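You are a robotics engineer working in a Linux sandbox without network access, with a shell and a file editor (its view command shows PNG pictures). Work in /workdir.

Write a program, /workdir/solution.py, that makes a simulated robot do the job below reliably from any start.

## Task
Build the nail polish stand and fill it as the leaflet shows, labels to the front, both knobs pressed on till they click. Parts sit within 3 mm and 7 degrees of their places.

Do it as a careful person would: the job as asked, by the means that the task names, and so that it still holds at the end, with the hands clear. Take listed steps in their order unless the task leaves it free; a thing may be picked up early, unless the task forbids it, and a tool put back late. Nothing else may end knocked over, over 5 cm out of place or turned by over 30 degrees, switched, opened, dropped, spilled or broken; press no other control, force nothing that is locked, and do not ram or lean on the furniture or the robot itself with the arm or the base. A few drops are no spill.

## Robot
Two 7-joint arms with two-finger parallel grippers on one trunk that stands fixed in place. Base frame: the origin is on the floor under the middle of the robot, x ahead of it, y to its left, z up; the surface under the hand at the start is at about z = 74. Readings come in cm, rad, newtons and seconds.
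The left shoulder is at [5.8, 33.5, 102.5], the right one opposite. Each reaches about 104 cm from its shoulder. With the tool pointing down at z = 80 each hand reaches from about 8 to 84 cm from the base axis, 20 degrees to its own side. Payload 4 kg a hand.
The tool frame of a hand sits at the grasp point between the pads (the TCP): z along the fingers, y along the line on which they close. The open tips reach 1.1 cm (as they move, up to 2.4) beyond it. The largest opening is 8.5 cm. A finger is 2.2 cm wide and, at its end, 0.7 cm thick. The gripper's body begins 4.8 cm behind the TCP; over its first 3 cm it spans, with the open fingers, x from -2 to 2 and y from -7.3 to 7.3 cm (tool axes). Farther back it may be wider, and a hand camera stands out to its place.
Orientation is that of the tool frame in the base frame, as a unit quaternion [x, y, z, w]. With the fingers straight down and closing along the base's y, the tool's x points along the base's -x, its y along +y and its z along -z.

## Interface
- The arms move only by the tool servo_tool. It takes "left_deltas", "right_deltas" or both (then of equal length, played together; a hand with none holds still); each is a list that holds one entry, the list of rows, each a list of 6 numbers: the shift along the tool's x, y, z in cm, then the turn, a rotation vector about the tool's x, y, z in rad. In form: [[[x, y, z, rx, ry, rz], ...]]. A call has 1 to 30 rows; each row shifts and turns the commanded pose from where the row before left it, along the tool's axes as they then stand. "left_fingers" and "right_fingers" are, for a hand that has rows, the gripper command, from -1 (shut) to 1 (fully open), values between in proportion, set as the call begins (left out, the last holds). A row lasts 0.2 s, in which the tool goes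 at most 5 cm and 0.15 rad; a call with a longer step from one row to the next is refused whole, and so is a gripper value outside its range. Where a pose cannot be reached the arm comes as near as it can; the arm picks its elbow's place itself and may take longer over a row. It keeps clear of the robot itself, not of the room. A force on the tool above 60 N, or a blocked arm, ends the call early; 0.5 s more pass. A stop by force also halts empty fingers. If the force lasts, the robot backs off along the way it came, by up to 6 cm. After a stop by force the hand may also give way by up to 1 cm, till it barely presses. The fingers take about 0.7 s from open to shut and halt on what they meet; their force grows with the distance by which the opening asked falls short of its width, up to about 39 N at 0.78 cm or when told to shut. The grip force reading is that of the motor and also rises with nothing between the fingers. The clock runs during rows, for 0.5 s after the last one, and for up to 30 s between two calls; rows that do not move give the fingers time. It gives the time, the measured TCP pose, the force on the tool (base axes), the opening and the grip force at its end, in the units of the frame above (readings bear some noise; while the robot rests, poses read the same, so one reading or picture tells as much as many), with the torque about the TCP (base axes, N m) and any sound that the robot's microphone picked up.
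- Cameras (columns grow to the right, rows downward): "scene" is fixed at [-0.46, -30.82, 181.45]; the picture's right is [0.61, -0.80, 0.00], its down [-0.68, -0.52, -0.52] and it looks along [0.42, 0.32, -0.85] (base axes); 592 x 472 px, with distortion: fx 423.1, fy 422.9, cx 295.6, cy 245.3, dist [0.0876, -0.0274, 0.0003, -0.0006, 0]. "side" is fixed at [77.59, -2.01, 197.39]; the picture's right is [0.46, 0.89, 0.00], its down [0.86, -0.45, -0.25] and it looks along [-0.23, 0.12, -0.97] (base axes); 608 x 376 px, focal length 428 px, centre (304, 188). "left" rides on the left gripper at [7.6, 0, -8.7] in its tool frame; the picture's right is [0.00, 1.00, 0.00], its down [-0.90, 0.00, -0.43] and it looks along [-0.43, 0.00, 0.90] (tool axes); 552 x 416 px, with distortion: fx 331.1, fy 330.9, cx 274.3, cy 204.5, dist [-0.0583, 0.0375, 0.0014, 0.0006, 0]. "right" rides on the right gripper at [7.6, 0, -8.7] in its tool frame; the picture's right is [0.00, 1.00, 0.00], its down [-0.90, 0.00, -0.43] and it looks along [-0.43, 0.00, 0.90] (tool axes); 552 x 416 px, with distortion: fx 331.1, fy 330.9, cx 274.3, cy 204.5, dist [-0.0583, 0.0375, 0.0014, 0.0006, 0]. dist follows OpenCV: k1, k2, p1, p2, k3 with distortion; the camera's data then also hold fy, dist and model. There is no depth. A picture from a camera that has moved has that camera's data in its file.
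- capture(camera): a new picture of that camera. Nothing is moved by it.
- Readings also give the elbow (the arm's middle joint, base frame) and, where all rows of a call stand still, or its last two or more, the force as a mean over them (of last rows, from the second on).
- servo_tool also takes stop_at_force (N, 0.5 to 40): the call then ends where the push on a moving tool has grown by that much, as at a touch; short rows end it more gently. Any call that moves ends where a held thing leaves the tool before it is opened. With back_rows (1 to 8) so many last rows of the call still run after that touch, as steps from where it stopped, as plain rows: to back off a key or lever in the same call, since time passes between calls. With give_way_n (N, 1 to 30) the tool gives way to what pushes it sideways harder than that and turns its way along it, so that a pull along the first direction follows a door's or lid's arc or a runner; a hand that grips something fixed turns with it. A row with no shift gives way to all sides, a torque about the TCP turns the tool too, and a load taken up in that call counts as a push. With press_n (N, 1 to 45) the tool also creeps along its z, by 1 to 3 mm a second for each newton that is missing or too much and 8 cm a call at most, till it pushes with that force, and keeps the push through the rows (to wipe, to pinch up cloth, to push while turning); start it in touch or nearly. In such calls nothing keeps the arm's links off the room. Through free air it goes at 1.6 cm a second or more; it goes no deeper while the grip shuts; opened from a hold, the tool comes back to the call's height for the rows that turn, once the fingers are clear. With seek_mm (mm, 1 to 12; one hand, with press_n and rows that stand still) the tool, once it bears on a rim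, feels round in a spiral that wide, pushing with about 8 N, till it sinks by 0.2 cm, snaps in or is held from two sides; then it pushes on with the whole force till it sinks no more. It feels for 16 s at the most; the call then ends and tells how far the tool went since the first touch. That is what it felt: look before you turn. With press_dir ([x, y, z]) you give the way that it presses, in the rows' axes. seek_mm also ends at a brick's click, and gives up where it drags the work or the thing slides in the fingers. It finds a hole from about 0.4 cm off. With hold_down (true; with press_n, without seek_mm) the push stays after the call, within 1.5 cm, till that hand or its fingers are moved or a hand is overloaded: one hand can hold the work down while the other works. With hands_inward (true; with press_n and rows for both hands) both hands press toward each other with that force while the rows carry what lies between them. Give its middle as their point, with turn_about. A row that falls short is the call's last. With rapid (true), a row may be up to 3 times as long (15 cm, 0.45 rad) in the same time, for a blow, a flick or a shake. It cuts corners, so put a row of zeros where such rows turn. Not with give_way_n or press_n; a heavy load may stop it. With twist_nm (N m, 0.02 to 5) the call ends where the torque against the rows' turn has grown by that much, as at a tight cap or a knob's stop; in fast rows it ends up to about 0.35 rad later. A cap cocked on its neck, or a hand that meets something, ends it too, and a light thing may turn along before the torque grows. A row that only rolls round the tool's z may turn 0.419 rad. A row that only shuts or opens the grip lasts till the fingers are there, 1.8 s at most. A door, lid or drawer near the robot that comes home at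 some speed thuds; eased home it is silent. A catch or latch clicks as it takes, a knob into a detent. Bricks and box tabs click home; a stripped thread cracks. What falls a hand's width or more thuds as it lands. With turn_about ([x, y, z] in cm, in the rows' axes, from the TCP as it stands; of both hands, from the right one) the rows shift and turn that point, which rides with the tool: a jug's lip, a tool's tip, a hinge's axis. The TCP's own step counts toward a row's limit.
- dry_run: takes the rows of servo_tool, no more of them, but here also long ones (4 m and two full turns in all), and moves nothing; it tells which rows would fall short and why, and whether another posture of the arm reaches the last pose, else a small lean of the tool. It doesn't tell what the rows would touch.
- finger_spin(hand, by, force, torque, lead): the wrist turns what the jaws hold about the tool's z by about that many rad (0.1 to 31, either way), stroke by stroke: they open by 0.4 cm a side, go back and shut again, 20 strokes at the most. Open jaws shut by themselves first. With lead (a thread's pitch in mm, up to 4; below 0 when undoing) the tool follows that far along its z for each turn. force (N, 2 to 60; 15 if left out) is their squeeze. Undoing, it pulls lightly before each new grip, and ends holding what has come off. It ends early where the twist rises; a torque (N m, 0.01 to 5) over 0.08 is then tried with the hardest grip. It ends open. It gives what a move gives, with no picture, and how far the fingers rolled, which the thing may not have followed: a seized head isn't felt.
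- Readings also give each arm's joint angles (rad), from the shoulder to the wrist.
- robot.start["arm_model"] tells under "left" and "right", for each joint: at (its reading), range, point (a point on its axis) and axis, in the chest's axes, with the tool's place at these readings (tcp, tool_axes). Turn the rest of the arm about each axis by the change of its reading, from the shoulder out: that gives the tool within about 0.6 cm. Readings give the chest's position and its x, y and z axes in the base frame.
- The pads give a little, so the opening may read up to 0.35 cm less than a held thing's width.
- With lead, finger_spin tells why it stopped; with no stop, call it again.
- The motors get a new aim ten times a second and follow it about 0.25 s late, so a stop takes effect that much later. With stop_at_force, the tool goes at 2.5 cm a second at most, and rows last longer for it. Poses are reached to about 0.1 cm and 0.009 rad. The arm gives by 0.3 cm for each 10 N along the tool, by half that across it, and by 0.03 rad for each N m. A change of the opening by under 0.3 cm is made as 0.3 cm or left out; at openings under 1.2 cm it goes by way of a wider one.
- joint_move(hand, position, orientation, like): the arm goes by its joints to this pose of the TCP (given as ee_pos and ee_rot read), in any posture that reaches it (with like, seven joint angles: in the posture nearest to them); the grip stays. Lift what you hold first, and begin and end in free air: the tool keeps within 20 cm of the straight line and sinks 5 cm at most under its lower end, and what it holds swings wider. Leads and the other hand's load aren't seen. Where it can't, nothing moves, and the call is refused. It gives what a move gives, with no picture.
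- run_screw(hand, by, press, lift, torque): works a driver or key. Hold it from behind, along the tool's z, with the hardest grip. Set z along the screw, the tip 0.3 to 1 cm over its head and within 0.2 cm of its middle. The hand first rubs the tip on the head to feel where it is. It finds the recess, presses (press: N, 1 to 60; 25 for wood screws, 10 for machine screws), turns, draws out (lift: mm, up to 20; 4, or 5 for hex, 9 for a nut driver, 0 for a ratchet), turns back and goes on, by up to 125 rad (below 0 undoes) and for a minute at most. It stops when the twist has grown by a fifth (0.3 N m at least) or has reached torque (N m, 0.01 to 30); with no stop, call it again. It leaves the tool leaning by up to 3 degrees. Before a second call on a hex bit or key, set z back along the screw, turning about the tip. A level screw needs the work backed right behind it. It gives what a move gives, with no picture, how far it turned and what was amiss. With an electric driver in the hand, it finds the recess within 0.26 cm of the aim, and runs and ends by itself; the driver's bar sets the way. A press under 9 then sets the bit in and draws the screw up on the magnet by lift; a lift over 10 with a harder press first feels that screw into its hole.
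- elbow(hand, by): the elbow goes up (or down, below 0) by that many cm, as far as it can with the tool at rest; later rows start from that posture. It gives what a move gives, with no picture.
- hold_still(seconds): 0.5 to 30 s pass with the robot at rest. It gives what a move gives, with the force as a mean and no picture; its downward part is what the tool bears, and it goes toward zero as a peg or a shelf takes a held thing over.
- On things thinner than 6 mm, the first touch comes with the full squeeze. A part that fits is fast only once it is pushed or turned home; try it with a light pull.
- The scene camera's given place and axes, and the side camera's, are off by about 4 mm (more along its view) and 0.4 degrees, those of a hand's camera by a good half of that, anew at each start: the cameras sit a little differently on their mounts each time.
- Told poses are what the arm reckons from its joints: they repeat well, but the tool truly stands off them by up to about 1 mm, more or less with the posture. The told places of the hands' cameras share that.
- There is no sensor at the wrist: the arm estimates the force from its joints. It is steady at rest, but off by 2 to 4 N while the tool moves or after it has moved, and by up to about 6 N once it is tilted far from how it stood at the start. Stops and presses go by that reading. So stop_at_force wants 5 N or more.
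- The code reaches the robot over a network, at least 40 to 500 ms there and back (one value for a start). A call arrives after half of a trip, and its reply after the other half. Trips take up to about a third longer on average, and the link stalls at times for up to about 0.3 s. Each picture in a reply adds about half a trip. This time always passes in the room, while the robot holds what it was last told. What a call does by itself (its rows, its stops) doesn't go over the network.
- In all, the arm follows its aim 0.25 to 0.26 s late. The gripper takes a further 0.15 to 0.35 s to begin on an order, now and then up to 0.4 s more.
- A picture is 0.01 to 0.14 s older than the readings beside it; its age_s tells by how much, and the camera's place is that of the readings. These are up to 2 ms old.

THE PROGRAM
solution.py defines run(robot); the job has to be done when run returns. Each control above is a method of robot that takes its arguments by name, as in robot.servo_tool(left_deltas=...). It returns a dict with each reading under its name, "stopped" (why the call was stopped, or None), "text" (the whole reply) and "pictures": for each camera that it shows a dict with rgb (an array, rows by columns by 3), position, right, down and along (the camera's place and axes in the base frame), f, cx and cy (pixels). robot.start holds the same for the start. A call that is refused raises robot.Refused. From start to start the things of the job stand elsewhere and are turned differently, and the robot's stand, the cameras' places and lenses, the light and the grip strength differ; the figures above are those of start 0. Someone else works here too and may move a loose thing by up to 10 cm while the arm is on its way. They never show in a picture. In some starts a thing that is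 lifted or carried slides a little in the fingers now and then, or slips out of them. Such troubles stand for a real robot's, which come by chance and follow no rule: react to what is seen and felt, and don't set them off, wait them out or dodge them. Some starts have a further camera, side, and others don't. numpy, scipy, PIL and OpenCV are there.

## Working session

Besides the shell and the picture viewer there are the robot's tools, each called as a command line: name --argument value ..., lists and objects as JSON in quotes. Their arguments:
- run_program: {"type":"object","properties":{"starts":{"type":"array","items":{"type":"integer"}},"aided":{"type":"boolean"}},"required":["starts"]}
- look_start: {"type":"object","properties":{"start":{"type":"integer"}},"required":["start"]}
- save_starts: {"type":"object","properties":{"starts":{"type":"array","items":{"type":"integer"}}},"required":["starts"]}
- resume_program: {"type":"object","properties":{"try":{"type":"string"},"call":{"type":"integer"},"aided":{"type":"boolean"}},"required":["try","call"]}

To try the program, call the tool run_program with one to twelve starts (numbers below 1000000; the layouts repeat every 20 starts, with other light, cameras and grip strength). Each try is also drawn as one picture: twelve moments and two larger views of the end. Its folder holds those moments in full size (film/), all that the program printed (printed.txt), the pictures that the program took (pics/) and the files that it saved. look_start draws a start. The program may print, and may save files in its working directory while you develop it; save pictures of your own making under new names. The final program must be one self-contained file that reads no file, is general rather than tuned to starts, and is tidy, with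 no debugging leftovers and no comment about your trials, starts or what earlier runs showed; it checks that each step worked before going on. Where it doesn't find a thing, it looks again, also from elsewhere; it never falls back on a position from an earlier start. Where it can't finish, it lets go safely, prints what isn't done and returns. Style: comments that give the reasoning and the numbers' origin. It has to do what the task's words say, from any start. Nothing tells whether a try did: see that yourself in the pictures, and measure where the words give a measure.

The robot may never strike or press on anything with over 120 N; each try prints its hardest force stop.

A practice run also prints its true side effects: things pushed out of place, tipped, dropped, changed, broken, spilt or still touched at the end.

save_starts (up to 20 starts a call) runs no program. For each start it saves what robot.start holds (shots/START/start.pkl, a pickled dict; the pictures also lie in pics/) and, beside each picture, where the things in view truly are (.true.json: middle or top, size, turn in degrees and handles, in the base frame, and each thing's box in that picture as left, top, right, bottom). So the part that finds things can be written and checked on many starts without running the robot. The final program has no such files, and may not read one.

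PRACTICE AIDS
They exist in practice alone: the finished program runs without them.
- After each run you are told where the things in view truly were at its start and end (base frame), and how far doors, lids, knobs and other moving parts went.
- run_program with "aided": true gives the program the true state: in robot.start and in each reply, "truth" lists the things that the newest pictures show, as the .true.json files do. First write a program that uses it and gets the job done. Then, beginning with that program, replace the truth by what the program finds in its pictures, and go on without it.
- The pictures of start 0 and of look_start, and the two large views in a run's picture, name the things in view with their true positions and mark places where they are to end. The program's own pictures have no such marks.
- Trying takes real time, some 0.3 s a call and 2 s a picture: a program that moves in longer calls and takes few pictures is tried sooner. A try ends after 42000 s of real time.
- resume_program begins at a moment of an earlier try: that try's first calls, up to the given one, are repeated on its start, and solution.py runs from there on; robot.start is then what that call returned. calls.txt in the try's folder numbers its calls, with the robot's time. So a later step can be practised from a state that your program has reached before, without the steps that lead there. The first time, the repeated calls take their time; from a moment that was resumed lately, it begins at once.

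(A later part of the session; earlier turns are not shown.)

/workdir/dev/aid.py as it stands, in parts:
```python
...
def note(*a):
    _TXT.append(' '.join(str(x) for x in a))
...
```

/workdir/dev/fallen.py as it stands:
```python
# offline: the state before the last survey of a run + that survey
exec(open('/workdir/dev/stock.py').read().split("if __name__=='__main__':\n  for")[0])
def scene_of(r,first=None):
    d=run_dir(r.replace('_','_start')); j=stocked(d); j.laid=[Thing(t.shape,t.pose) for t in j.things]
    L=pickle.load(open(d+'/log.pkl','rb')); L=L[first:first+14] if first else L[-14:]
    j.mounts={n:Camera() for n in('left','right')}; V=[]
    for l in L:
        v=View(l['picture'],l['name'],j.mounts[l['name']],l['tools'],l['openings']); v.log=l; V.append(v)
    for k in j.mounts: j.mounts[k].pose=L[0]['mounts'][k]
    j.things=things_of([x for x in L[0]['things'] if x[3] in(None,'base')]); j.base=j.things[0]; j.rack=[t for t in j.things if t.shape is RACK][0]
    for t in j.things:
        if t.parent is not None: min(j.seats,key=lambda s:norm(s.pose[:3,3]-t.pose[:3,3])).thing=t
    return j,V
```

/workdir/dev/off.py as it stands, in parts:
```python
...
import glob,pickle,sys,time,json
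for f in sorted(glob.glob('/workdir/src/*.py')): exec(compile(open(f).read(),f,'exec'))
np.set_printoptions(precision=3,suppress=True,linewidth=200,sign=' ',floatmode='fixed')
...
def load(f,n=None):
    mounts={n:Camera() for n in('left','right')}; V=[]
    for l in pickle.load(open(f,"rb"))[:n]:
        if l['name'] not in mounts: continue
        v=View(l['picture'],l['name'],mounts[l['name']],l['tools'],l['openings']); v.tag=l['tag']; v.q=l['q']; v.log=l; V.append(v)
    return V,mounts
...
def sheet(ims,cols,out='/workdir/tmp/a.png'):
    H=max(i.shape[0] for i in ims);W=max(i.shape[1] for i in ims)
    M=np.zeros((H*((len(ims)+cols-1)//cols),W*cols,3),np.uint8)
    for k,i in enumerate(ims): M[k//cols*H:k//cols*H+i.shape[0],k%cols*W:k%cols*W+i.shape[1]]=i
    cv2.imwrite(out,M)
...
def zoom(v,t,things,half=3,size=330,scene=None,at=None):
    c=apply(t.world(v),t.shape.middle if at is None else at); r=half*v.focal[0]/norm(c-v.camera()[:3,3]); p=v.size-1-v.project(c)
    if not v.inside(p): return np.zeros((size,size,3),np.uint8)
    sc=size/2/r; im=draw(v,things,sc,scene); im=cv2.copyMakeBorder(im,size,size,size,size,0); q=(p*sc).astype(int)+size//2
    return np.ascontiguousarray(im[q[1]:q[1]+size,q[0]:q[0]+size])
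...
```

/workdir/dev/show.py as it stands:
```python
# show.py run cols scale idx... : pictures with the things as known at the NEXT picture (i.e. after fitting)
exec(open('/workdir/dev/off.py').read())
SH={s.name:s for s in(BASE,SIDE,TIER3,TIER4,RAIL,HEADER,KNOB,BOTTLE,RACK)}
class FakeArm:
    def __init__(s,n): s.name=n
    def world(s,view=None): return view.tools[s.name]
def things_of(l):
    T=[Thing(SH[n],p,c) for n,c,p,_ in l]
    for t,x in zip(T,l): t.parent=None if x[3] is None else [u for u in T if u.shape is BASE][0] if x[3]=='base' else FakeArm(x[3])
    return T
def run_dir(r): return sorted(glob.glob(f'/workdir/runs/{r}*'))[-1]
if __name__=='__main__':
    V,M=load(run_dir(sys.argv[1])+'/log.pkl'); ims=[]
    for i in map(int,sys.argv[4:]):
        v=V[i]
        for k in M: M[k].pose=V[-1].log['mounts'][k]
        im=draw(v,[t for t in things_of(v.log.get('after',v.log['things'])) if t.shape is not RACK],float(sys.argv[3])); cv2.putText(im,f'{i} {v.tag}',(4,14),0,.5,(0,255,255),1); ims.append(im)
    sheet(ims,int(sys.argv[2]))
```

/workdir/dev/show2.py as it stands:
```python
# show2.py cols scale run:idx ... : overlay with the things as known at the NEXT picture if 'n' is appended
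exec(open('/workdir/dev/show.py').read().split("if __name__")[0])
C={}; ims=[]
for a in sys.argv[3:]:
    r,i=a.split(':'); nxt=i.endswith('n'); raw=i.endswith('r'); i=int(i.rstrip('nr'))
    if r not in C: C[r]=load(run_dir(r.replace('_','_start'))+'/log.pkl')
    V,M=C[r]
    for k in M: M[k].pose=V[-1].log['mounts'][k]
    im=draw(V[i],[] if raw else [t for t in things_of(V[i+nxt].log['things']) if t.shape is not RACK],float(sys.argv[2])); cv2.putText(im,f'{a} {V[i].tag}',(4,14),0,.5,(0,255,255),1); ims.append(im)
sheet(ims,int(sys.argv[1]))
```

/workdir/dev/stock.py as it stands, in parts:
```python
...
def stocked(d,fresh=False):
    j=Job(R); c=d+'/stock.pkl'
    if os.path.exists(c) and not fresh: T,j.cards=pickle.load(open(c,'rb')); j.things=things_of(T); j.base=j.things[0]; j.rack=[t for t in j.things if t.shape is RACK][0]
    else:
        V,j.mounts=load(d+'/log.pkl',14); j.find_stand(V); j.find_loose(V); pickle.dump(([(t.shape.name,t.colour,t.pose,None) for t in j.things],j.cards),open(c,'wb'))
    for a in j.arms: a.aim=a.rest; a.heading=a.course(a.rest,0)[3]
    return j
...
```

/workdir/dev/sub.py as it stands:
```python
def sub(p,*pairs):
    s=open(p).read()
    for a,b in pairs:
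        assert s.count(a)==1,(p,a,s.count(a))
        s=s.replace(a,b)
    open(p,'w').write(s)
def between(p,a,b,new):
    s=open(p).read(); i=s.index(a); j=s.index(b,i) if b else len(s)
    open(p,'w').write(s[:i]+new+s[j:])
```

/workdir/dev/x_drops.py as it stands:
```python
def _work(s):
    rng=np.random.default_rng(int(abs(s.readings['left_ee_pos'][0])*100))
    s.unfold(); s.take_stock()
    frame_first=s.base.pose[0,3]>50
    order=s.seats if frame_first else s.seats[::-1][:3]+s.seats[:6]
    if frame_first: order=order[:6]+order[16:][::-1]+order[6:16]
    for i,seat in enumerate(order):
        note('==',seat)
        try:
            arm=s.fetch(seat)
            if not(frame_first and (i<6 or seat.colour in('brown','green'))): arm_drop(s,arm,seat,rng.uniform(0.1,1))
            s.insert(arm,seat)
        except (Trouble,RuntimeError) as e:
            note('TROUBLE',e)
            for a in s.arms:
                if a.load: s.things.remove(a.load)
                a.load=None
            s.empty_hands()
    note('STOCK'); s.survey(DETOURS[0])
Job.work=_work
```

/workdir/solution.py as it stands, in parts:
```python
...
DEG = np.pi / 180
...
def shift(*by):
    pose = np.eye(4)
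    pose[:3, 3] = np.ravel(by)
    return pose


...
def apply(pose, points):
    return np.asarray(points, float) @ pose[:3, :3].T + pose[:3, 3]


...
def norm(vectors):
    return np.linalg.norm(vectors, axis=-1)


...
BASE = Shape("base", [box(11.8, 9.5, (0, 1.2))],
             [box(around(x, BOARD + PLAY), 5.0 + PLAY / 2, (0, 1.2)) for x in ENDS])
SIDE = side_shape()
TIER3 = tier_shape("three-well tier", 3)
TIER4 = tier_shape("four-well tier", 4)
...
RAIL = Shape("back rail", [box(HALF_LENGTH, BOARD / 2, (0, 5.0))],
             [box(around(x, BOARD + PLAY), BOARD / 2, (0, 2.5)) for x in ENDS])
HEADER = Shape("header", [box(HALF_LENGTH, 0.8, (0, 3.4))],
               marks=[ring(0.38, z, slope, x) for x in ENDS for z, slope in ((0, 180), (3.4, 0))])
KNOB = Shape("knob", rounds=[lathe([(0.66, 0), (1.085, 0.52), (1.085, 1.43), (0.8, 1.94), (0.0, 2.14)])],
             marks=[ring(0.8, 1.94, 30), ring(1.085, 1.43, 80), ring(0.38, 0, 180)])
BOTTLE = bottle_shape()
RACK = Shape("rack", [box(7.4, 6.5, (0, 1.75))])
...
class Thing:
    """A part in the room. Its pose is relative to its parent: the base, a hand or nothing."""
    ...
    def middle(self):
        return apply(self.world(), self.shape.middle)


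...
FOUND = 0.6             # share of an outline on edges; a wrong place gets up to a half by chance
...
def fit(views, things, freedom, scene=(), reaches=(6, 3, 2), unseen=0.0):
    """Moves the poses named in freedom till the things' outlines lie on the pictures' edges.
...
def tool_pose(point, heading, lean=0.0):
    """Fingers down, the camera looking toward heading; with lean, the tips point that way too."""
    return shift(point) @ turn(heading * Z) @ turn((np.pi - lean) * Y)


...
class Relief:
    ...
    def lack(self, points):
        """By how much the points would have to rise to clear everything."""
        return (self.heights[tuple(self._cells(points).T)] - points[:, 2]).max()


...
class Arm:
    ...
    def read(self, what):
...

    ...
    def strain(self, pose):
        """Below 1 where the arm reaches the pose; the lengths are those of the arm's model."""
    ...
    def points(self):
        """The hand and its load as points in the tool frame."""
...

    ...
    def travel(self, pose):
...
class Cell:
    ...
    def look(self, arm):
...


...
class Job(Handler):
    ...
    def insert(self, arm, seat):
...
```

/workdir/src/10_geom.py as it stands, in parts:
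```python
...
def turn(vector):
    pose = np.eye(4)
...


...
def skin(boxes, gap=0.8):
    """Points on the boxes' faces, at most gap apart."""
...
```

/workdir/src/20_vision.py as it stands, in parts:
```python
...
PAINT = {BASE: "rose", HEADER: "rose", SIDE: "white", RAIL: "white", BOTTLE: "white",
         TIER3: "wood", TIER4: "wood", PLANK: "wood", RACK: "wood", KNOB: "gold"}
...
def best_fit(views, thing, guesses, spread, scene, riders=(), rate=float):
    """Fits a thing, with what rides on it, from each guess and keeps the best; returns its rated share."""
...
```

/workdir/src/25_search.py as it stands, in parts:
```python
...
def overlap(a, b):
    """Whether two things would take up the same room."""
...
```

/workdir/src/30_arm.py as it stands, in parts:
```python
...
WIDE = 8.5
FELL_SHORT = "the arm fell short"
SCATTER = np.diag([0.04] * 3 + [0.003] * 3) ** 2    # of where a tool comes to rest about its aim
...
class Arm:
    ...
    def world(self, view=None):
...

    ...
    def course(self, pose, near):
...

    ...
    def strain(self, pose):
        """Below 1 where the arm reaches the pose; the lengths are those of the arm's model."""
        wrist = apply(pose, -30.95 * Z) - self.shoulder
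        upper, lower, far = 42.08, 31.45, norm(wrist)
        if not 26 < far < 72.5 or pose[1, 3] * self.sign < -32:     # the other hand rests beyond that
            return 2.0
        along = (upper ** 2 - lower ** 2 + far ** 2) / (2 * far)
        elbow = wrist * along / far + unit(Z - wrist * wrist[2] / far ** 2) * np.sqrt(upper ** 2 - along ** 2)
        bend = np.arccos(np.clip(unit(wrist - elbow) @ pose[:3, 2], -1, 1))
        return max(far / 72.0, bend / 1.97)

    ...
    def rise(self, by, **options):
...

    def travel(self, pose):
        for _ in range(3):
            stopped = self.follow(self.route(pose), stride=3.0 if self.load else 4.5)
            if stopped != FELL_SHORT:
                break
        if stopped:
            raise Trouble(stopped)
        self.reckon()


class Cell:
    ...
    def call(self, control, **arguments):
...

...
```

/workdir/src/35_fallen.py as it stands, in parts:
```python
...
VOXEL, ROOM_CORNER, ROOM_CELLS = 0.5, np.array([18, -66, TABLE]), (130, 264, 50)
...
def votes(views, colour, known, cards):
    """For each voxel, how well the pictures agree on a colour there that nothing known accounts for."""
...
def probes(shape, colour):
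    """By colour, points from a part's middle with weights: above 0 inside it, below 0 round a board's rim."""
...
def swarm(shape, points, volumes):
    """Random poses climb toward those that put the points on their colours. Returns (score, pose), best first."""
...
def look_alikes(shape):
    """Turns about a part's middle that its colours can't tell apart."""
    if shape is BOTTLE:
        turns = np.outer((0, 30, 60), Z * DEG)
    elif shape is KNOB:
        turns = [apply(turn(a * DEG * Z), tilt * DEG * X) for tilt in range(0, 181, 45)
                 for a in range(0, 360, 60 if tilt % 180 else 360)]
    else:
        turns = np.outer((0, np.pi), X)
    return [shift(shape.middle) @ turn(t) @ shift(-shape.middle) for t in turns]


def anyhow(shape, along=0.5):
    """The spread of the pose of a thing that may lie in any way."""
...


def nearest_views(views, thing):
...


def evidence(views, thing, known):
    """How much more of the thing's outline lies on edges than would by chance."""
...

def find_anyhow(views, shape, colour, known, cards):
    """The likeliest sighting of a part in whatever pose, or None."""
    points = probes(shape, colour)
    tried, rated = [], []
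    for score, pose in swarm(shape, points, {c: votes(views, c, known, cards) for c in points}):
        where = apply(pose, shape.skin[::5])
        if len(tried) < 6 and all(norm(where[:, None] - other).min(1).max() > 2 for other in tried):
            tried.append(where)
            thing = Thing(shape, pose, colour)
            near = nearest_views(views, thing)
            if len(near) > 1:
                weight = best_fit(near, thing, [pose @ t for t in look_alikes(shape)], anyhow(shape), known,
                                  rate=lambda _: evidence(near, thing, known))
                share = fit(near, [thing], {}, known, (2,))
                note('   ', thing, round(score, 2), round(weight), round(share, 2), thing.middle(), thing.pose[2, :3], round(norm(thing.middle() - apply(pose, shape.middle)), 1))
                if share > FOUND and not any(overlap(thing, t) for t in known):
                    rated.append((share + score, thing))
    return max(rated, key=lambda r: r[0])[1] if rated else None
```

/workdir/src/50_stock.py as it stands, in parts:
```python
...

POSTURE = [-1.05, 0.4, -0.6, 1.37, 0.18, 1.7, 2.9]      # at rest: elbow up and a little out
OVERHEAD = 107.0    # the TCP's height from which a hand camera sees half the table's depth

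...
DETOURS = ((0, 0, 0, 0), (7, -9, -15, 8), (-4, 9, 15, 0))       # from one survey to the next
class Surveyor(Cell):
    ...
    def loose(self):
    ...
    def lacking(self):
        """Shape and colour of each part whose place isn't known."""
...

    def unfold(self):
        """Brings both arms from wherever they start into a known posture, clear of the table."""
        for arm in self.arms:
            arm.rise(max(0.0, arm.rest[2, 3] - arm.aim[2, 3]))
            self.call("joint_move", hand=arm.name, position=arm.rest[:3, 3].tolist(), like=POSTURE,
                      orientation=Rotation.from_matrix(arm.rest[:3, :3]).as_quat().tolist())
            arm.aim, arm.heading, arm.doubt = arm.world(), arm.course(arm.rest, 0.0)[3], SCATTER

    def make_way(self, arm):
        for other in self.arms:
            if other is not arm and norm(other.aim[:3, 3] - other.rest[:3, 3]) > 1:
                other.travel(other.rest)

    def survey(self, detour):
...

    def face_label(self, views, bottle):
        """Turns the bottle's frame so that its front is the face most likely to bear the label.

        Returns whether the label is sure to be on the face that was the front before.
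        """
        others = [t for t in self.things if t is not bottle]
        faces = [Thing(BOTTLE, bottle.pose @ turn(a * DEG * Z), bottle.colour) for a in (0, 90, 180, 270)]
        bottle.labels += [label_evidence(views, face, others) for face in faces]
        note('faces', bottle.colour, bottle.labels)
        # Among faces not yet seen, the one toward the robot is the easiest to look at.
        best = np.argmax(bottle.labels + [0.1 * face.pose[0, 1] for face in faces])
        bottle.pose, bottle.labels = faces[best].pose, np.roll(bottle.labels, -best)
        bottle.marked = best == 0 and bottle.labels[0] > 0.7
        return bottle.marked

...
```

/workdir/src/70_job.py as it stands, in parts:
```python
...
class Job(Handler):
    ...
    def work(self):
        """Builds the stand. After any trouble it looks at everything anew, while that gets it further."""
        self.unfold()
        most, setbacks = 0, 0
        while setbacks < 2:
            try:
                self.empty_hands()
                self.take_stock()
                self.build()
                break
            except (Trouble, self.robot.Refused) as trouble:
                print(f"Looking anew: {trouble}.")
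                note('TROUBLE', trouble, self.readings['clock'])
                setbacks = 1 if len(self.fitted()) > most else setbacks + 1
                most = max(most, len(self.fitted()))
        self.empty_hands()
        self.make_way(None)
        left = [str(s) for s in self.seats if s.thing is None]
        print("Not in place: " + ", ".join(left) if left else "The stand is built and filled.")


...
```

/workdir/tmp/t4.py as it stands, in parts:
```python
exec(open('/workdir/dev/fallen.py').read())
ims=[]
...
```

```bash
cd /workdir && for s in 56 68 75 78; do tail -n 2 runs/018_start$s/calls.txt | cut -c1-100; done; cat > dev/mkres.py <<'E'
# mkres.py RUN_START PIC [extra.py..]: solution.py that starts with the state known at that picture of that run (for resume_program)
import sys; A=sys.argv[1:]
exec(open('/workdir/dev/fallen.py').read())
import base64,zlib
d=run_dir(A[0].replace('_','_start')); L=pickle.load(open(d+'/log.pkl','rb')); l=L[int(A[1])]
first=l.get('first') or dict(cards=stocked(d).cards.astype(np.float32))
blob=base64.b64encode(zlib.compress(pickle.dumps((l['things'],l['mounts'],first))))
s=''.join(open(f).read() for f in sorted(glob.glob('/workdir/src/*.py'))+['/workdir/dev/aid.py'])
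s+=f'''
import base64,zlib
_init=Job.__init__
def _i(j,robot):
    _init(j,robot); T,M,first=pickle.loads(zlib.decompress(base64.b64decode({blob!r})))
    SH={{s.name:s for s in(BASE,SIDE,TIER3,TIER4,RAIL,HEADER,KNOB,BOTTLE,RACK)}}; j.__dict__.update(first)
    for n,c,p,par in T:
        if par not in(None,'base'): continue
        t=Thing(SH[n],p,c); j.things.append(t)
        if t.shape is BASE: j.base=t
        if t.shape is RACK: j.rack=t
        if par: t.parent=j.base; t.marked=True; min(j.seats,key=lambda s:norm(s.pose[:3,3]-p[:3,3])).thing=t
    for k in M: j.mounts[k].pose=M[k]
Job.__init__=_i
'''+''.join(open(f).read() for f in A[2:])
open('/workdir/solution.py','w').write(s)
E
python3 - <<'E'
import sys; sys.path.insert(0,'/workdir/dev')
from sub import *
sub('/workdir/src/50_stock.py',('''    def face_label(''','''    def look_around(self, thing):
        """Pictures of a thing from all round, each as near and as slanting as the hand can take it."""
        arm = self.left if thing.middle()[1] > 0 else self.right
        self.make_way(arm)
        views, relief = [], self.relief(1.2)
        for heading in np.arange(0, 360, 72) * DEG * arm.sign:
            poses = [tool_pose(thing.middle(), heading, lean * DEG) @ shift(0.25 * far - 7.6, 0, 8.7 - far)
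                     for lean in (30, 15, 0) for far in 1.5 * thing.shape.radius + np.arange(15, 30, 3)]
            for pose in poses:
                if arm.strain(pose) < 1 and relief.lack(apply(pose, arm.points())) < -1.2:
                    arm.travel(pose)
                    views.append(self.look(arm))
                    break
        return views

    def face_label('''))
sub('/workdir/src/35_fallen.py',("if share > FOUND and not","if (score > 0.5 if shape is KNOB else share > FOUND) and not"))
E
cat > dev/x_knob.py <<'E'
def _work(s):
    s.unfold(); V=s.survey(DETOURS[1]); K=[]
    for t in s.loose():
        if fit(V,[t],{},s.things,(2,))<.65: s.things.remove(t)
    for _ in range(2):
      for shape,colour in sorted(s.lacking(),key=lambda l:(-l[0].radius,l[1] in('grey','black'))):
        if colour not in(None,'yellow') or _ and shape is not SIDE: continue
        t=find_anyhow(V,shape,colour,s.things,s.cards)
        if t: s.things.append(t)
    for t in s.loose():
        if t.shape in(KNOB,HEADER): note('AROUND',t,t.middle()); s.look_around(t)
Job.work=_work
E
python3 dev/mkres.py 018_68 -1 dev/x_knob.py
```

```text
415 841.0 s servo_tool
416 841.1 s capture
386 773.6 s servo_tool
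387 773.8 s capture
202 427.6 s servo_tool
203 427.8 s capture
198 399.7 s servo_tool
199 399.8 s capture
```

resume_program --try "018_start68" --call 386

```text
start 68: the program ran to its end; ended at 910 s after 45 calls; force stops 0; side effects: none; picture: runs/019_start68/film.png
truly, at the start (base frame, cm): stand base middle [54.1, 5.9, 74.6], turned -91.0 degrees; stepped side middle [55.1, 23.7, 85.4], turned -77.0 degrees; stepped side middle [54.2, 27.6, 85.4], turned -77.0 degrees; back rail middle [53.0, 31.9, 77.0], turned 13.0 degrees; header sign middle [43.3, 46.4, 75.7], turned -8.0 degrees; three-well tier middle [47.1, -24.1, 74.7], turned -97.0 degrees; sealed polish middle [33.0, -35.7, 77.8], turned 64.0 degrees; sealed polish middle [40.3, -27.3, 77.8], turned -90.0 degrees; sealed polish middle [30.1, -2.6, 77.8], turned -99.0 degrees; four-well tier middle [63.3, -24.5, 74.7], turned -86.0 degrees; sealed polish middle [32.0, -11.6, 77.8], turned -71.0 degrees; sealed polish middle [36.9, -13.1, 77.8], turned -99.0 degrees; sealed polish middle [35.5, -30.5, 77.8], turned 113.0 degrees; sealed polish middle [31.3, -24.3, 77.8], turned -77.0 degrees; three-well tier middle [55.9, -21.6, 74.7], turned -91.0 degrees; sealed polish middle [35.3, -0.7, 77.8], turned -115.0 degrees
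truly, at the end (base frame, cm): stand base middle [54.1, 5.9, 74.6], turned -91.0 degrees; stepped side middle [54.2, -3.6, 84.8], turned -91.0 degrees; stepped side middle [54.4, 15.4, 84.8], turned -91.0 degrees; back rail middle [60.5, 5.8, 85.2], turned 89.0 degrees; header sign middle [49.5, 41.9, 74.8], turned -3.0 degrees; three-well tier middle [57.2, 5.9, 84.1], turned -91.0 degrees; sealed polish middle [31.3, -10.7, 75.3], turned 55.0 degrees; sealed polish middle [41.4, -20.2, 75.3], turned 59.0 degrees; sealed polish middle [30.1, -2.6, 77.8], turned -100.0 degrees; four-well tier middle [52.6, 6.0, 81.1], turned -91.0 degrees; sealed polish middle [52.7, 12.9, 84.8], turned -90.0 degrees; sealed polish middle [40.1, -8.8, 75.3], turned 138.0 degrees; sealed polish middle [39.5, -13.8, 75.3], turned 56.0 degrees; sealed polish middle [43.1, -8.3, 77.1], turned -42.0 degrees; three-well tier middle [48.0, 6.0, 78.1], turned -91.0 degrees; sealed polish middle [57.1, 10.5, 87.8], turned -91.0 degrees
le()); s.look_around(t)
                                                             ~~~~~~~~~~~~~^^^
  File "solution.py", line 1328, in look_around
    arm.travel(pose)
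    ~~~~~~~~~~^^^^^^
  File "solution.py", line 914, in travel
    raise Trouble(stopped)
<run_path>.Trouble: the arm fell short
```

```bash
cd /workdir && grep -v survey runs/019_start68/notes.txt | head -50 | cut -c1-150; python3 - <<'E'
import pickle,numpy as np
np.set_printoptions(precision=2,suppress=True)
for l in pickle.load(open('/workdir/runs/019_start68/log.pkl','rb'))[14:]: print(l['name'],l['q'],l['tools'][l['name']][:3,3],l['tools'][l['name']][:3,2])
E
python3 dev/show2.py 3 1 019_68:14r 019_68:15r 019_68:16r
```

```text
    header 0.72 119 0.98 [49.620 41.821 74.755] [ 0.003 -1.000  0.007] 0.8
    header 0.69 119 0.98 [49.624 41.839 74.708] [0.002 1.000 0.007] 0.8
    header 0.68 119 0.98 [49.624 41.840 74.707] [0.002 1.000 0.007] 0.9
    header 0.66 119 0.98 [49.625 41.839 74.708] [-0.002  1.000 -0.007] 1.7
    header 0.65 61 0.83 [48.098 41.919 74.718] [0.001 1.000 0.007] 1.1
    header 0.65 99 0.91 [50.196 41.810 74.706] [-0.002 -1.000  0.007] 1.0
    yellow bottle 0.44 2 0.62 [ 49.183 -13.490  73.224] [-0.050 -0.098  0.994] 0.8
    yellow bottle 0.44 -44 0.27 [ 48.838 -13.281  78.332] [-0.058 -0.035 -0.998] 0.4
    yellow bottle 0.44 4 0.62 [ 49.256 -15.553  74.820] [0.328 0.832 0.447] 0.2
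    yellow bottle 0.44 13 0.76 [ 49.199 -13.002  73.754] [-0.116 -0.400  0.909] 0.8
    yellow bottle 0.44 36 0.78 [ 49.202 -11.920  76.209] [ 0.937  0.108 -0.331] 0.6
    yellow bottle 0.44 -53 0.26 [ 48.884 -13.856  78.753] [ 0.310  0.090 -0.946] 0.3
    knob 0.83 20 0.88 [51.582 25.605 76.877] [-0.841 -0.209 -0.499] 0.7
    knob 0.82 22 0.86 [51.603 25.534 76.842] [ 0.771  0.560 -0.305] 0.5
    knob 0.83 20 0.88 [51.582 25.605 76.877] [-0.841 -0.209 -0.499] 0.7
    knob 0.82 22 0.86 [51.603 25.534 76.842] [ 0.771  0.560 -0.305] 0.5
AROUND header [49.620 41.821 74.755]
  pic 14 left look_around
  pic 15 left look_around
  pic 16 left look_around
  pic 17 left look_around
Traceback (most recent call last):
  File "solution.py", line 1625, in run
    try: _run(robot)
         ~~~~^^^^^^^
  File "solution.py", line 1599, in run
    Job(robot).work()
    ~~~~~~~~~~~~~~~^^
  File "solution.py", line 1661, in _work
    if t.shape in(KNOB,HEADER): note('AROUND',t,t.middle()); s.look_around(t)
                                                             ~~~~~~~~~~~~~^^^
  File "solution.py", line 1328, in look_around
    arm.travel(pose)
    ~~~~~~~~~~^^^^^^
  File "solution.py", line 914, in travel
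    raise Trouble(stopped)
<run_path>.Trouble: the arm fell short

left [-2.021, 0.379, -1.82, 2.433, 0.709, 0.36, 2.803] [37.47 41.82 94.86] [ 0.5   0.   -0.87]
left [-2.073, -0.511, -2.204, 1.883, 0.155, 0.88, 1.583] [45.86 30.24 94.82] [ 0.16  0.48 -0.86]
left [-2.822, -1.093, -2.213, 0.679, -0.386, 1.939, 0.916] [59.47 34.72 94.88] [-0.41  0.29 -0.87]
left [-3.049, -0.897, -2.059, 1.068, -0.721, 1.81, 0.168] [54.88 45.64 97.32] [-0.21 -0.16 -0.97]
```

View /workdir/runs/019_start68/film.png

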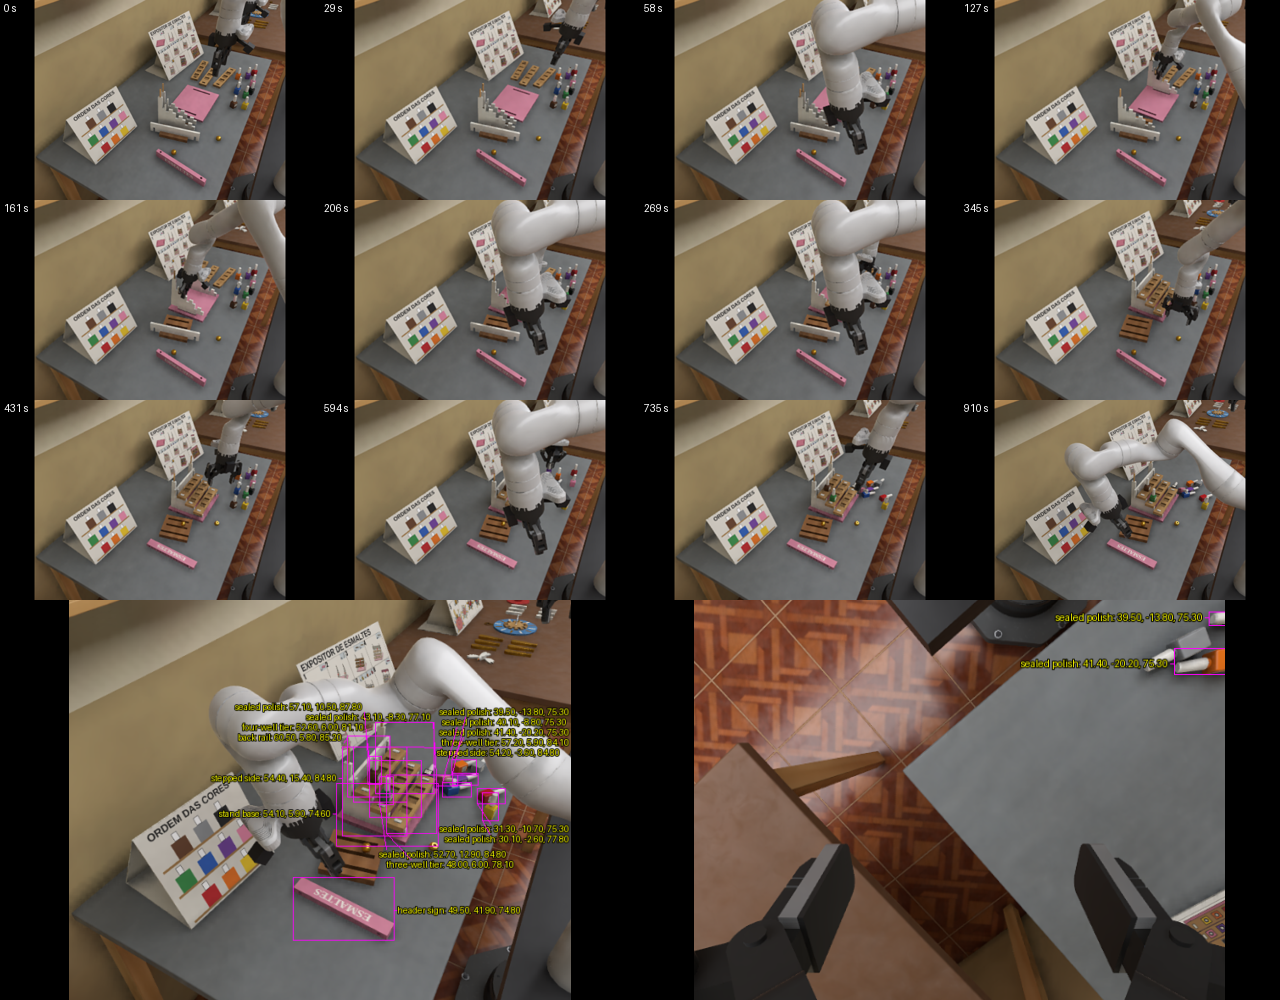

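```bash
cd /workdir && python3 - <<'E'
import pickle,numpy as np,glob
np.set_printoptions(precision=2,suppress=True,linewidth=200)
s=pickle.load(open(glob.glob('shots/*/start.pkl')[0],'rb')); m=s['arm_model']
for k in ('left',):
    for kk,v in m[k].items():
        if isinstance(v,list) and isinstance(v[0],dict):
            for j in v: print(j)
        else: print(kk,v)
for d in sorted(glob.glob('runs/01[4-8]*')):
    try: L=pickle.load(open(d+'/log.pkl','rb'))
    except Exception: continue
    o=d[5:]
    for n in('left','right'):
        q=np.array([l['q'] for l in L if l['name']==n])
        if len(q): o+=f' {q.min(0)[[0,1,2,4]]} {q.max(0)[[0,1,2,4]]} |'
    print(o)
E
cat dev/x_hand.py | head -40
```

```text
at [0.85224, 0.41452, -0.01204, 1.21161, 0.00471, 1.51547, 2.278]
range [[-3.05433, 3.05433], [-2.19911, 2.19911], [-3.05433, 3.05433], [0.03491, 2.53073], [-3.05433, 3.05433], [-2.04204, 2.04204], [-3.05433, 3.05433]]
point [[6.0, 33.0, -12.84], [6.4, 33.35, 0.0], [12.46, 27.39, 19.26], [17.55, 20.6, 38.52], [30.59, 4.37, 37.37], [37.45, -3.68, 36.78], [37.44, -3.7, 20.03]]
axis [[0.0, 0.0, -1.0], [0.7528, 0.6582, 0.0], [0.2651, -0.3032, 0.9153], [0.76, 0.6499, -0.0048], [0.6487, -0.759, -0.0553], [0.7602, 0.6497, -0.0001], [0.0, -0.0001, -1.0]]
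slides [False, False, False, False, False, False, False]
tcp [37.44, -3.7, 5.83]
tool_axes [[-1.0, -0.0001, 0.0], [-0.0001, 1.0, -0.0001], [0.0, -0.0001, -1.0]]
014_start0 [-0.7  -0.08 -0.81 -0.38] [0.68 0.87 0.51 0.51] | [-0.71 -0.08 -0.81 -0.55] [0.91 0.95 0.33 0.42] |
014_start41 [-0.7  -0.08 -0.81 -0.07] [0.66 1.01 0.3  0.64] | [-0.85 -0.08 -1.35 -0.23] [0.77 1.08 0.3  0.74] |
014_start42 [-0.7  -0.07 -0.81 -0.33] [0.92 0.9  0.44 0.56] | [-0.72 -0.07 -0.84 -0.24] [0.9  0.97 0.32 0.46] |
014_start46 [-0.69 -0.08 -0.79 -0.07] [0.45 0.82 0.31 0.57] | [-0.71 -0.08 -0.81 -0.13] [0.64 0.92 0.3  0.51] |
014_start54 [-0.69 -0.08 -0.81 -0.45] [1.03 1.   0.52 0.55] | [-0.76 -0.08 -0.96 -0.5 ] [0.87 1.18 0.39 0.89] |
014_start57 [-0.7  -0.08 -0.81 -0.72] [1.04 0.95 0.7  0.54] | [-1.07 -0.08 -1.29 -0.07] [0.68 1.07 0.3  0.56] |
015_start14 [-0.34  0.43 -0.52 -1.42] [-0.07  0.83 -0.42 -0.69] | [-0.98  0.17 -1.74 -0.22] [-0.56  1.7  -1.27  0.48] |
016_start24 [-0.7  -0.08 -0.88 -0.38] [1.07 1.1  0.43 0.83] | [-0.93 -0.08 -0.93 -0.61] [1.04 0.96 0.62 0.58] |
016_start25 [-0.79 -0.19 -1.   -0.58] [1.05 1.11 0.66 0.81] | [-0.88 -0.18 -1.44 -0.34] [0.94 1.08 0.38 1.02] |
016_start27 [-0.7  -0.08 -0.94 -0.73] [1.4  1.07 0.75 0.76] | [-1.14 -0.08 -1.14 -0.39] [0.97 1.02 0.44 0.91] |
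017_start61 [-0.7  -0.08 -0.81 -0.51] [0.94 1.01 0.35 0.65] | [-1.36 -0.08 -1.51 -0.25] [1.01 1.15 0.31 0.78] |
017_start68 [-0.7  -0.08 -0.81 -0.74] [1.   0.89 0.81 1.04] | [-0.84 -0.08 -1.27 -0.3 ] [0.92 1.02 0.33 0.91] |
017_start75 [-0.7  -0.08 -0.8  -0.07] [0.45 0.63 0.31 0.33] | [-0.7  -0.08 -0.81 -0.07] [0.44 0.64 0.3  0.33] |
017_start78 [-0.72 -0.08 -0.82 -0.07] [0.44 0.64 0.3  0.43] | [-0.71 -0.08 -0.83 -0.07] [0.44 0.64 0.29 0.34] |
018_start56 [-0.87 -0.09 -0.8  -0.71] [1.16 1.13 0.69 0.69] | [-0.79 -0.08 -0.95 -0.07] [0.77 1.01 0.3  0.93] |
018_start68 [-0.71 -0.08 -0.81 -0.66] [1.01 0.97 0.7  0.87] | [-0.71 -0.09 -0.95 -0.31] [0.92 1.03 0.43 0.68] |
018_start75 [-0.7  -0.08 -0.81 -0.2 ] [0.6  0.74 0.47 0.52] | [-0.7  -0.08 -0.81 -0.2 ] [1.15 0.94 0.43 0.37] |
018_start78 [-0.72 -0.08 -0.83 -0.47] [0.52 0.75 0.49 0.78] | [-0.85 -0.08 -1.09 -0.08] [0.83 1.07 0.29 0.54] |
def _work(s):
    s.unfold(); L,R=s.arms
    note([j['range'] for j in s.robot.start['arm_model']['left']['joints']] if 'joints' in s.robot.start['arm_model']['left'] else s.robot.start['arm_model']['left'])
    def dry(a,*poses):
        P=[a.aim,*poses]; r=s.robot.dry_run(**{a.name+'_deltas':[[step_between(p,q).tolist() for p,q in zip(P,P[1:])]]}); note('DRY',{k:v for k,v in r.items()})
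    dry(L,tool_pose((45,10,100),0),tool_pose((45,10,80),0))
    dry(L,tool_pose((45,10,100),0),tool_pose((85,0,100),0),tool_pose((45,10,100),0),tool_pose((45,10,100),-2.))
    def go(a,p):
        r=a.follow([a.unwound(p)]); note(a.name,r,sv(p,a.world()),a.read('joint angles'),a.read('force'),s.readings['text'].split('\n')[-1][:200] if r else '')
    C=np.array([45,0,105.])
    for tilt,hl,hr,offs,w in((45,180,0,(9,7,6,5,4.5),(5,2.7)),(90,180,0,(7,5,3),(4.4,6.2))):
        L.grip(w[0]); R.grip(w[1])
        pl=lambda d,b=0:shift(C+X*d/2)@turn(-tilt*DEG*X)@tool_pose((0,0,1.5+b),hl*DEG)
        pr=lambda d,b=0:shift(C-X*d/2)@turn(tilt*DEG*X)@tool_pose((0,0,2+b),hr*DEG)
        note('tilt',tilt); go(L,pl(offs[0])); go(R,pr(offs[0],8)); s.look(R)
        for d in offs: note(d); go(R,shift(X*(offs[0]-d)/2)@pr(d))
        s.look(R); s.look(L); go(R,pr(offs[0],10)); go(R,R.rest); go(L,L.rest)
    # side: left holds the post, right takes the top step
    L.grip(2.07); R.grip(2.5)
    S=shift(C+Z*3)@turn(45*DEG*X)@turn(-90*DEG*Z)@shift(0,-5,-12)
    for h in(1,):
        pl=S@shift(0,7.865,15.5)@turn(-90*DEG*Y)@tool_pose((0,0,2),180*DEG)
        note('side',pl[:3,2]); go(L,pl)
        for lean in(30,20,10):
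            g=S@Grasp(BOARD,(0,2.6,7.3),90,lean).pose; go(R,g@shift(0,0,-14)); go(R,g); s.look(R); go(R,g@shift(0,0,-14))
    go(R,R.rest); go(L,L.rest)
    # large leans at table height + 20
    for h in(0,-60,-120,-180,-240,-300):
        for lean in(45,-45):
            p=tool_pose((40,-15,97),h*DEG,lean*DEG); note('lean',h,lean,round(R.strain(p),2)); go(R,p)
Job.work=_work
```

```bash
cd /workdir && cat > tmp/ed.py <<'E'
import sys; sys.path.insert(0,'/workdir/dev')
from sub import *
p='/workdir/src/35_fallen.py'
between(p,'def find_anyhow',None,'''def find_anyhow(views, shape, colour, known, cards):
    """A sighting of a part in whatever pose, or None."""
    points, rated = probes(shape, colour), []
    volumes = {c: votes(views, c, known, cards) for c in points}
    for _ in range(4):
        tried = []
        for score, pose in swarm(shape, points, volumes):
            where = apply(pose, shape.skin[::5])
            if len(tried) < 3 and score > 0.3 and all(norm(where[:, None] - w).min(1).max() > 2 for w in tried):
                tried.append(where)
                thing = Thing(shape, pose, colour)
                thing.marked = shape not in (BOTTLE, KNOB)
                near = nearest_views(views, thing)
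                best_fit(near, thing, [pose @ t for t in look_alikes(shape)], anyhow(shape), known,
                         rate=lambda _: evidence(near, thing, known))
                share = fit(near, [thing], {}, known, (2,))
                note('   ', thing, round(score, 2), round(share, 2), thing.middle(), thing.pose[2, :3], len(near))
                if not any(overlap(thing, t) for t in known if t.shape is not RACK):
                    rated.append((share + score, thing))
        # True poses come to 1.4 or more, a bottle's cap with the body on a wrong side to 1.25.
        rating, thing = max(rated, key=lambda r: r[0], default=(0, None))
        if rating > (1.1 if shape is KNOB else 1.33):
            return thing
        if not tried:
            break
        for cell in ((tried[0] - ROOM_CORNER) / VOXEL).round().astype(int):
            volumes[PAINT[shape]][tuple(slice(max(c - 3, 0), max(c + 4, 0)) for c in cell)] = 0
    return None
''')
sub(p,('''    elif shape is KNOB:
        turns = [apply(turn(a * DEG * Z), tilt * DEG * X) for tilt in range(0, 181, 45)
                 for a in range(0, 360, 60 if tilt % 180 else 360)]
''',''))
sub('src/30_arm.py',("return max(far / 72.0, bend / 1.97)","return max(far / 72.0, 1.26 - far / 100, bend / 1.97)"),
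('''    def travel(self, pose):
        for _ in range(3):
''','''    def unfold(self):
        """Goes up and by its joints to the resting place, in a known posture."""
        self.rise(max(0.0, self.rest[2, 3] + 6 * bool(self.load) - self.aim[2, 3]))
        self.cell.call("joint_move", hand=self.name, position=self.rest[:3, 3].tolist(), like=POSTURE,
                       orientation=Rotation.from_matrix(self.rest[:3, :3]).as_quat().tolist())
        self.aim, self.heading, self.doubt = self.world(), self.course(self.rest, 0.0)[3], SCATTER

    def travel(self, pose):
        for attempt in range(3):
            # Near the shoulder the upper arm may swing round its upright, toward the first joint's stop.
            if abs(self.read("joint angles")[0]) > 2.0 or attempt == 2:
                self.unfold()
'''),
('''FELL_SHORT =''','''POSTURE = [-1.05, 0.4, -0.6, 1.37, 0.18, 1.7, 2.9]      # at rest: elbow up and a little out
FELL_SHORT ='''))
p='src/50_stock.py'
sub(p,('''POSTURE = [-1.05, 0.4, -0.6, 1.37, 0.18, 1.7, 2.9]      # at rest: elbow up and a little out
''',''),("arm.strain(pose) < 1 and","arm.strain(pose) < 0.95 and"))
between(p,'    def unfold','    def make_way','')
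sub('src/70_job.py',("        self.unfold()\n","        for arm in self.arms:\n            arm.unfold()\n"))
sub('dev/x_knob.py',("s.unfold();","[a.unfold() for a in s.arms];"),("DETOURS[1]","DETOURS[0]"))
sub('dev/x_drops.py',("s.unfold();","[a.unfold() for a in s.arms];"))
E
python3 tmp/ed.py; python3 dev/mkres.py 018_68 -1 dev/x_knob.py
```

```text
(no output)
```

resume_program --try "018_start68" --call 386

```text
start 68: the program ran to its end; ended at 966 s after 66 calls; force stops 0; side effects: none; picture: runs/020_start68/film.png
truly, at the start (base frame, cm): stand base middle [54.1, 5.9, 74.6], turned -91.0 degrees; stepped side middle [55.1, 23.7, 85.4], turned -77.0 degrees; stepped side middle [54.2, 27.6, 85.4], turned -77.0 degrees; back rail middle [53.0, 31.9, 77.0], turned 13.0 degrees; header sign middle [43.3, 46.4, 75.7], turned -8.0 degrees; three-well tier middle [47.1, -24.1, 74.7], turned -97.0 degrees; sealed polish middle [33.0, -35.7, 77.8], turned 64.0 degrees; sealed polish middle [40.3, -27.3, 77.8], turned -90.0 degrees; sealed polish middle [30.1, -2.6, 77.8], turned -99.0 degrees; four-well tier middle [63.3, -24.5, 74.7], turned -86.0 degrees; sealed polish middle [32.0, -11.6, 77.8], turned -71.0 degrees; sealed polish middle [36.9, -13.1, 77.8], turned -99.0 degrees; sealed polish middle [35.5, -30.5, 77.8], turned 113.0 degrees; sealed polish middle [31.3, -24.3, 77.8], turned -77.0 degrees; three-well tier middle [55.9, -21.6, 74.7], turned -91.0 degrees; sealed polish middle [35.3, -0.7, 77.8], turned -115.0 degrees
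truly, at the end (base frame, cm): stand base middle [54.1, 5.9, 74.6], turned -91.0 degrees; stepped side middle [54.2, -3.6, 84.8], turned -91.0 degrees; stepped side middle [54.4, 15.4, 84.8], turned -91.0 degrees; back rail middle [60.5, 5.8, 85.2], turned 89.0 degrees; header sign middle [49.5, 41.9, 74.8], turned -3.0 degrees; three-well tier middle [57.2, 5.9, 84.1], turned -91.0 degrees; sealed polish middle [31.3, -10.7, 75.3], turned 55.0 degrees; sealed polish middle [41.4, -20.2, 75.3], turned 59.0 degrees; sealed polish middle [30.1, -2.6, 77.8], turned -100.0 degrees; four-well tier middle [52.6, 6.0, 81.1], turned -91.0 degrees; sealed polish middle [52.7, 12.9, 84.8], turned -90.0 degrees; sealed polish middle [40.1, -8.8, 75.3], turned 138.0 degrees; sealed polish middle [39.5, -13.8, 75.3], turned 56.0 degrees; sealed polish middle [43.1, -8.3, 77.1], turned -42.0 degrees; three-well tier middle [48.0, 6.0, 78.1], turned -91.0 degrees; sealed polish middle [57.1, 10.5, 87.8], turned -91.0 degrees
```

```bash
cd /workdir && python3 dev/mkres.py 018_78 -1 dev/x_knob.py
```

```text
(no output)
```

resume_program --try "018_start78" --call 198

```text
start 78: the program ran to its end; ended at 556 s after 53 calls; force stops 0; side effects: none; picture: runs/021_start78/film.png
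truly, at the start (base frame, cm): stand base middle [47.9, 5.7, 74.6], turned -90.0 degrees; stepped side middle [55.4, 23.6, 85.4], turned -73.0 degrees; stepped side middle [54.2, 27.4, 85.4], turned -73.0 degrees; back rail middle [52.7, 31.7, 77.0], turned 17.0 degrees; header sign middle [47.3, 45.7, 75.7], turned 162.0 degrees; three-well tier middle [41.1, -26.7, 74.7], turned -98.0 degrees; sealed polish middle [26.8, -29.6, 77.8], turned -69.0 degrees; sealed polish middle [33.2, -24.0, 77.8], turned -112.0 degrees; sealed polish middle [26.0, -12.8, 77.8], turned -150.0 degrees; four-well tier middle [61.2, -24.3, 74.7], turned -89.0 degrees; sealed polish middle [42.7, -10.1, 77.8], turned -62.0 degrees; sealed polish middle [29.4, -1.8, 77.8], turned -116.0 degrees; sealed polish middle [31.4, -37.3, 77.8], turned -38.0 degrees; sealed polish middle [32.2, -32.4, 77.8], turned -82.0 degrees; three-well tier middle [50.4, -33.1, 74.7], turned 84.0 degrees; sealed polish middle [33.9, 0.5, 77.8], turned -91.0 degrees
truly, at the end (base frame, cm): stand base middle [47.9, 5.7, 74.6], turned -90.0 degrees; stepped side middle [63.7, 9.3, 77.3], turned -164.0 degrees; stepped side middle [64.3, 20.3, 76.1], turned -163.0 degrees; back rail middle [49.3, 4.3, 75.6], turned 84.0 degrees; header sign middle [54.9, 4.0, 76.9], turned 84.0 degrees; three-well tier middle [41.7, -26.8, 74.7], turned -98.0 degrees; sealed polish middle [26.8, -29.6, 77.8], turned -69.0 degrees; sealed polish middle [33.2, -24.0, 77.8], turned -112.0 degrees; sealed polish middle [26.0, -12.8, 77.8], turned -150.0 degrees; four-well tier middle [56.6, -14.6, 75.4], turned -101.0 degrees; sealed polish middle [42.7, -10.1, 77.8], turned -62.0 degrees; sealed polish middle [29.4,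 -1.8, 77.8], turned -116.0 degrees; sealed polish middle [31.4, -37.3, 77.8], turned -38.0 degrees; sealed polish middle [32.2, -32.4, 77.8], turned -82.0 degrees; three-well tier middle [49.1, -39.8, 74.7], turned 83.0 degrees; sealed polish middle [33.9, 0.5, 77.8], turned -91.0 degrees
```

```bash
cd /workdir && cat > tmp/t5.py <<'E'
exec(open('/workdir/dev/fallen.py').read())
def arounds(r):
    d=run_dir(r.replace('_','_start')); V,M=load(d+'/log.pkl'); G=[]
    for k in M: M[k].pose=V[-1].log['mounts'][k]
    for l in open(d+'/notes.txt'):
        w=l.replace('[',' ').replace(']',' ').split()
        if w and w[0]=='AROUND': G.append([np.array(w[-3:],float),[]])
        elif w and w[0]=='pic' and w[-1]=='look_around': G[-1][1].append(V[int(w[1])])
    out=[]
    for c,vs in G:
        if vs: T=things_of(vs[0].log['things']); out.append((min(T,key=lambda t:norm(t.middle()-c)),vs,T))
    return out
if __name__=='__main__':
  ims=[]
  for r in sys.argv[1:]:
    for t,vs,T in arounds(r):
        print(r,t,t.middle(),len(vs))
        if t.shape is KNOB: ims+=[zoom(v,t,[],2,220) for v in vs]+[np.zeros((9,9,3),np.uint8)]*(5-len(vs))
  sheet(ims,5)
E
sed -i "s/^if __name__=='__main__':\$/if __name__=='__main__':/" tmp/t5.py; python3 tmp/t5.py 020_68 021_78
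```

```text
020_68 header [ 49.625  41.832  74.665] 5
020_68 knob [ 38.523  15.878  74.940] 5
020_68 knob [ 51.635  25.545  76.773] 5
021_78 knob [ 51.068 -16.380  75.022] 5
021_78 knob [64.915 -2.327 75.802] 4
```

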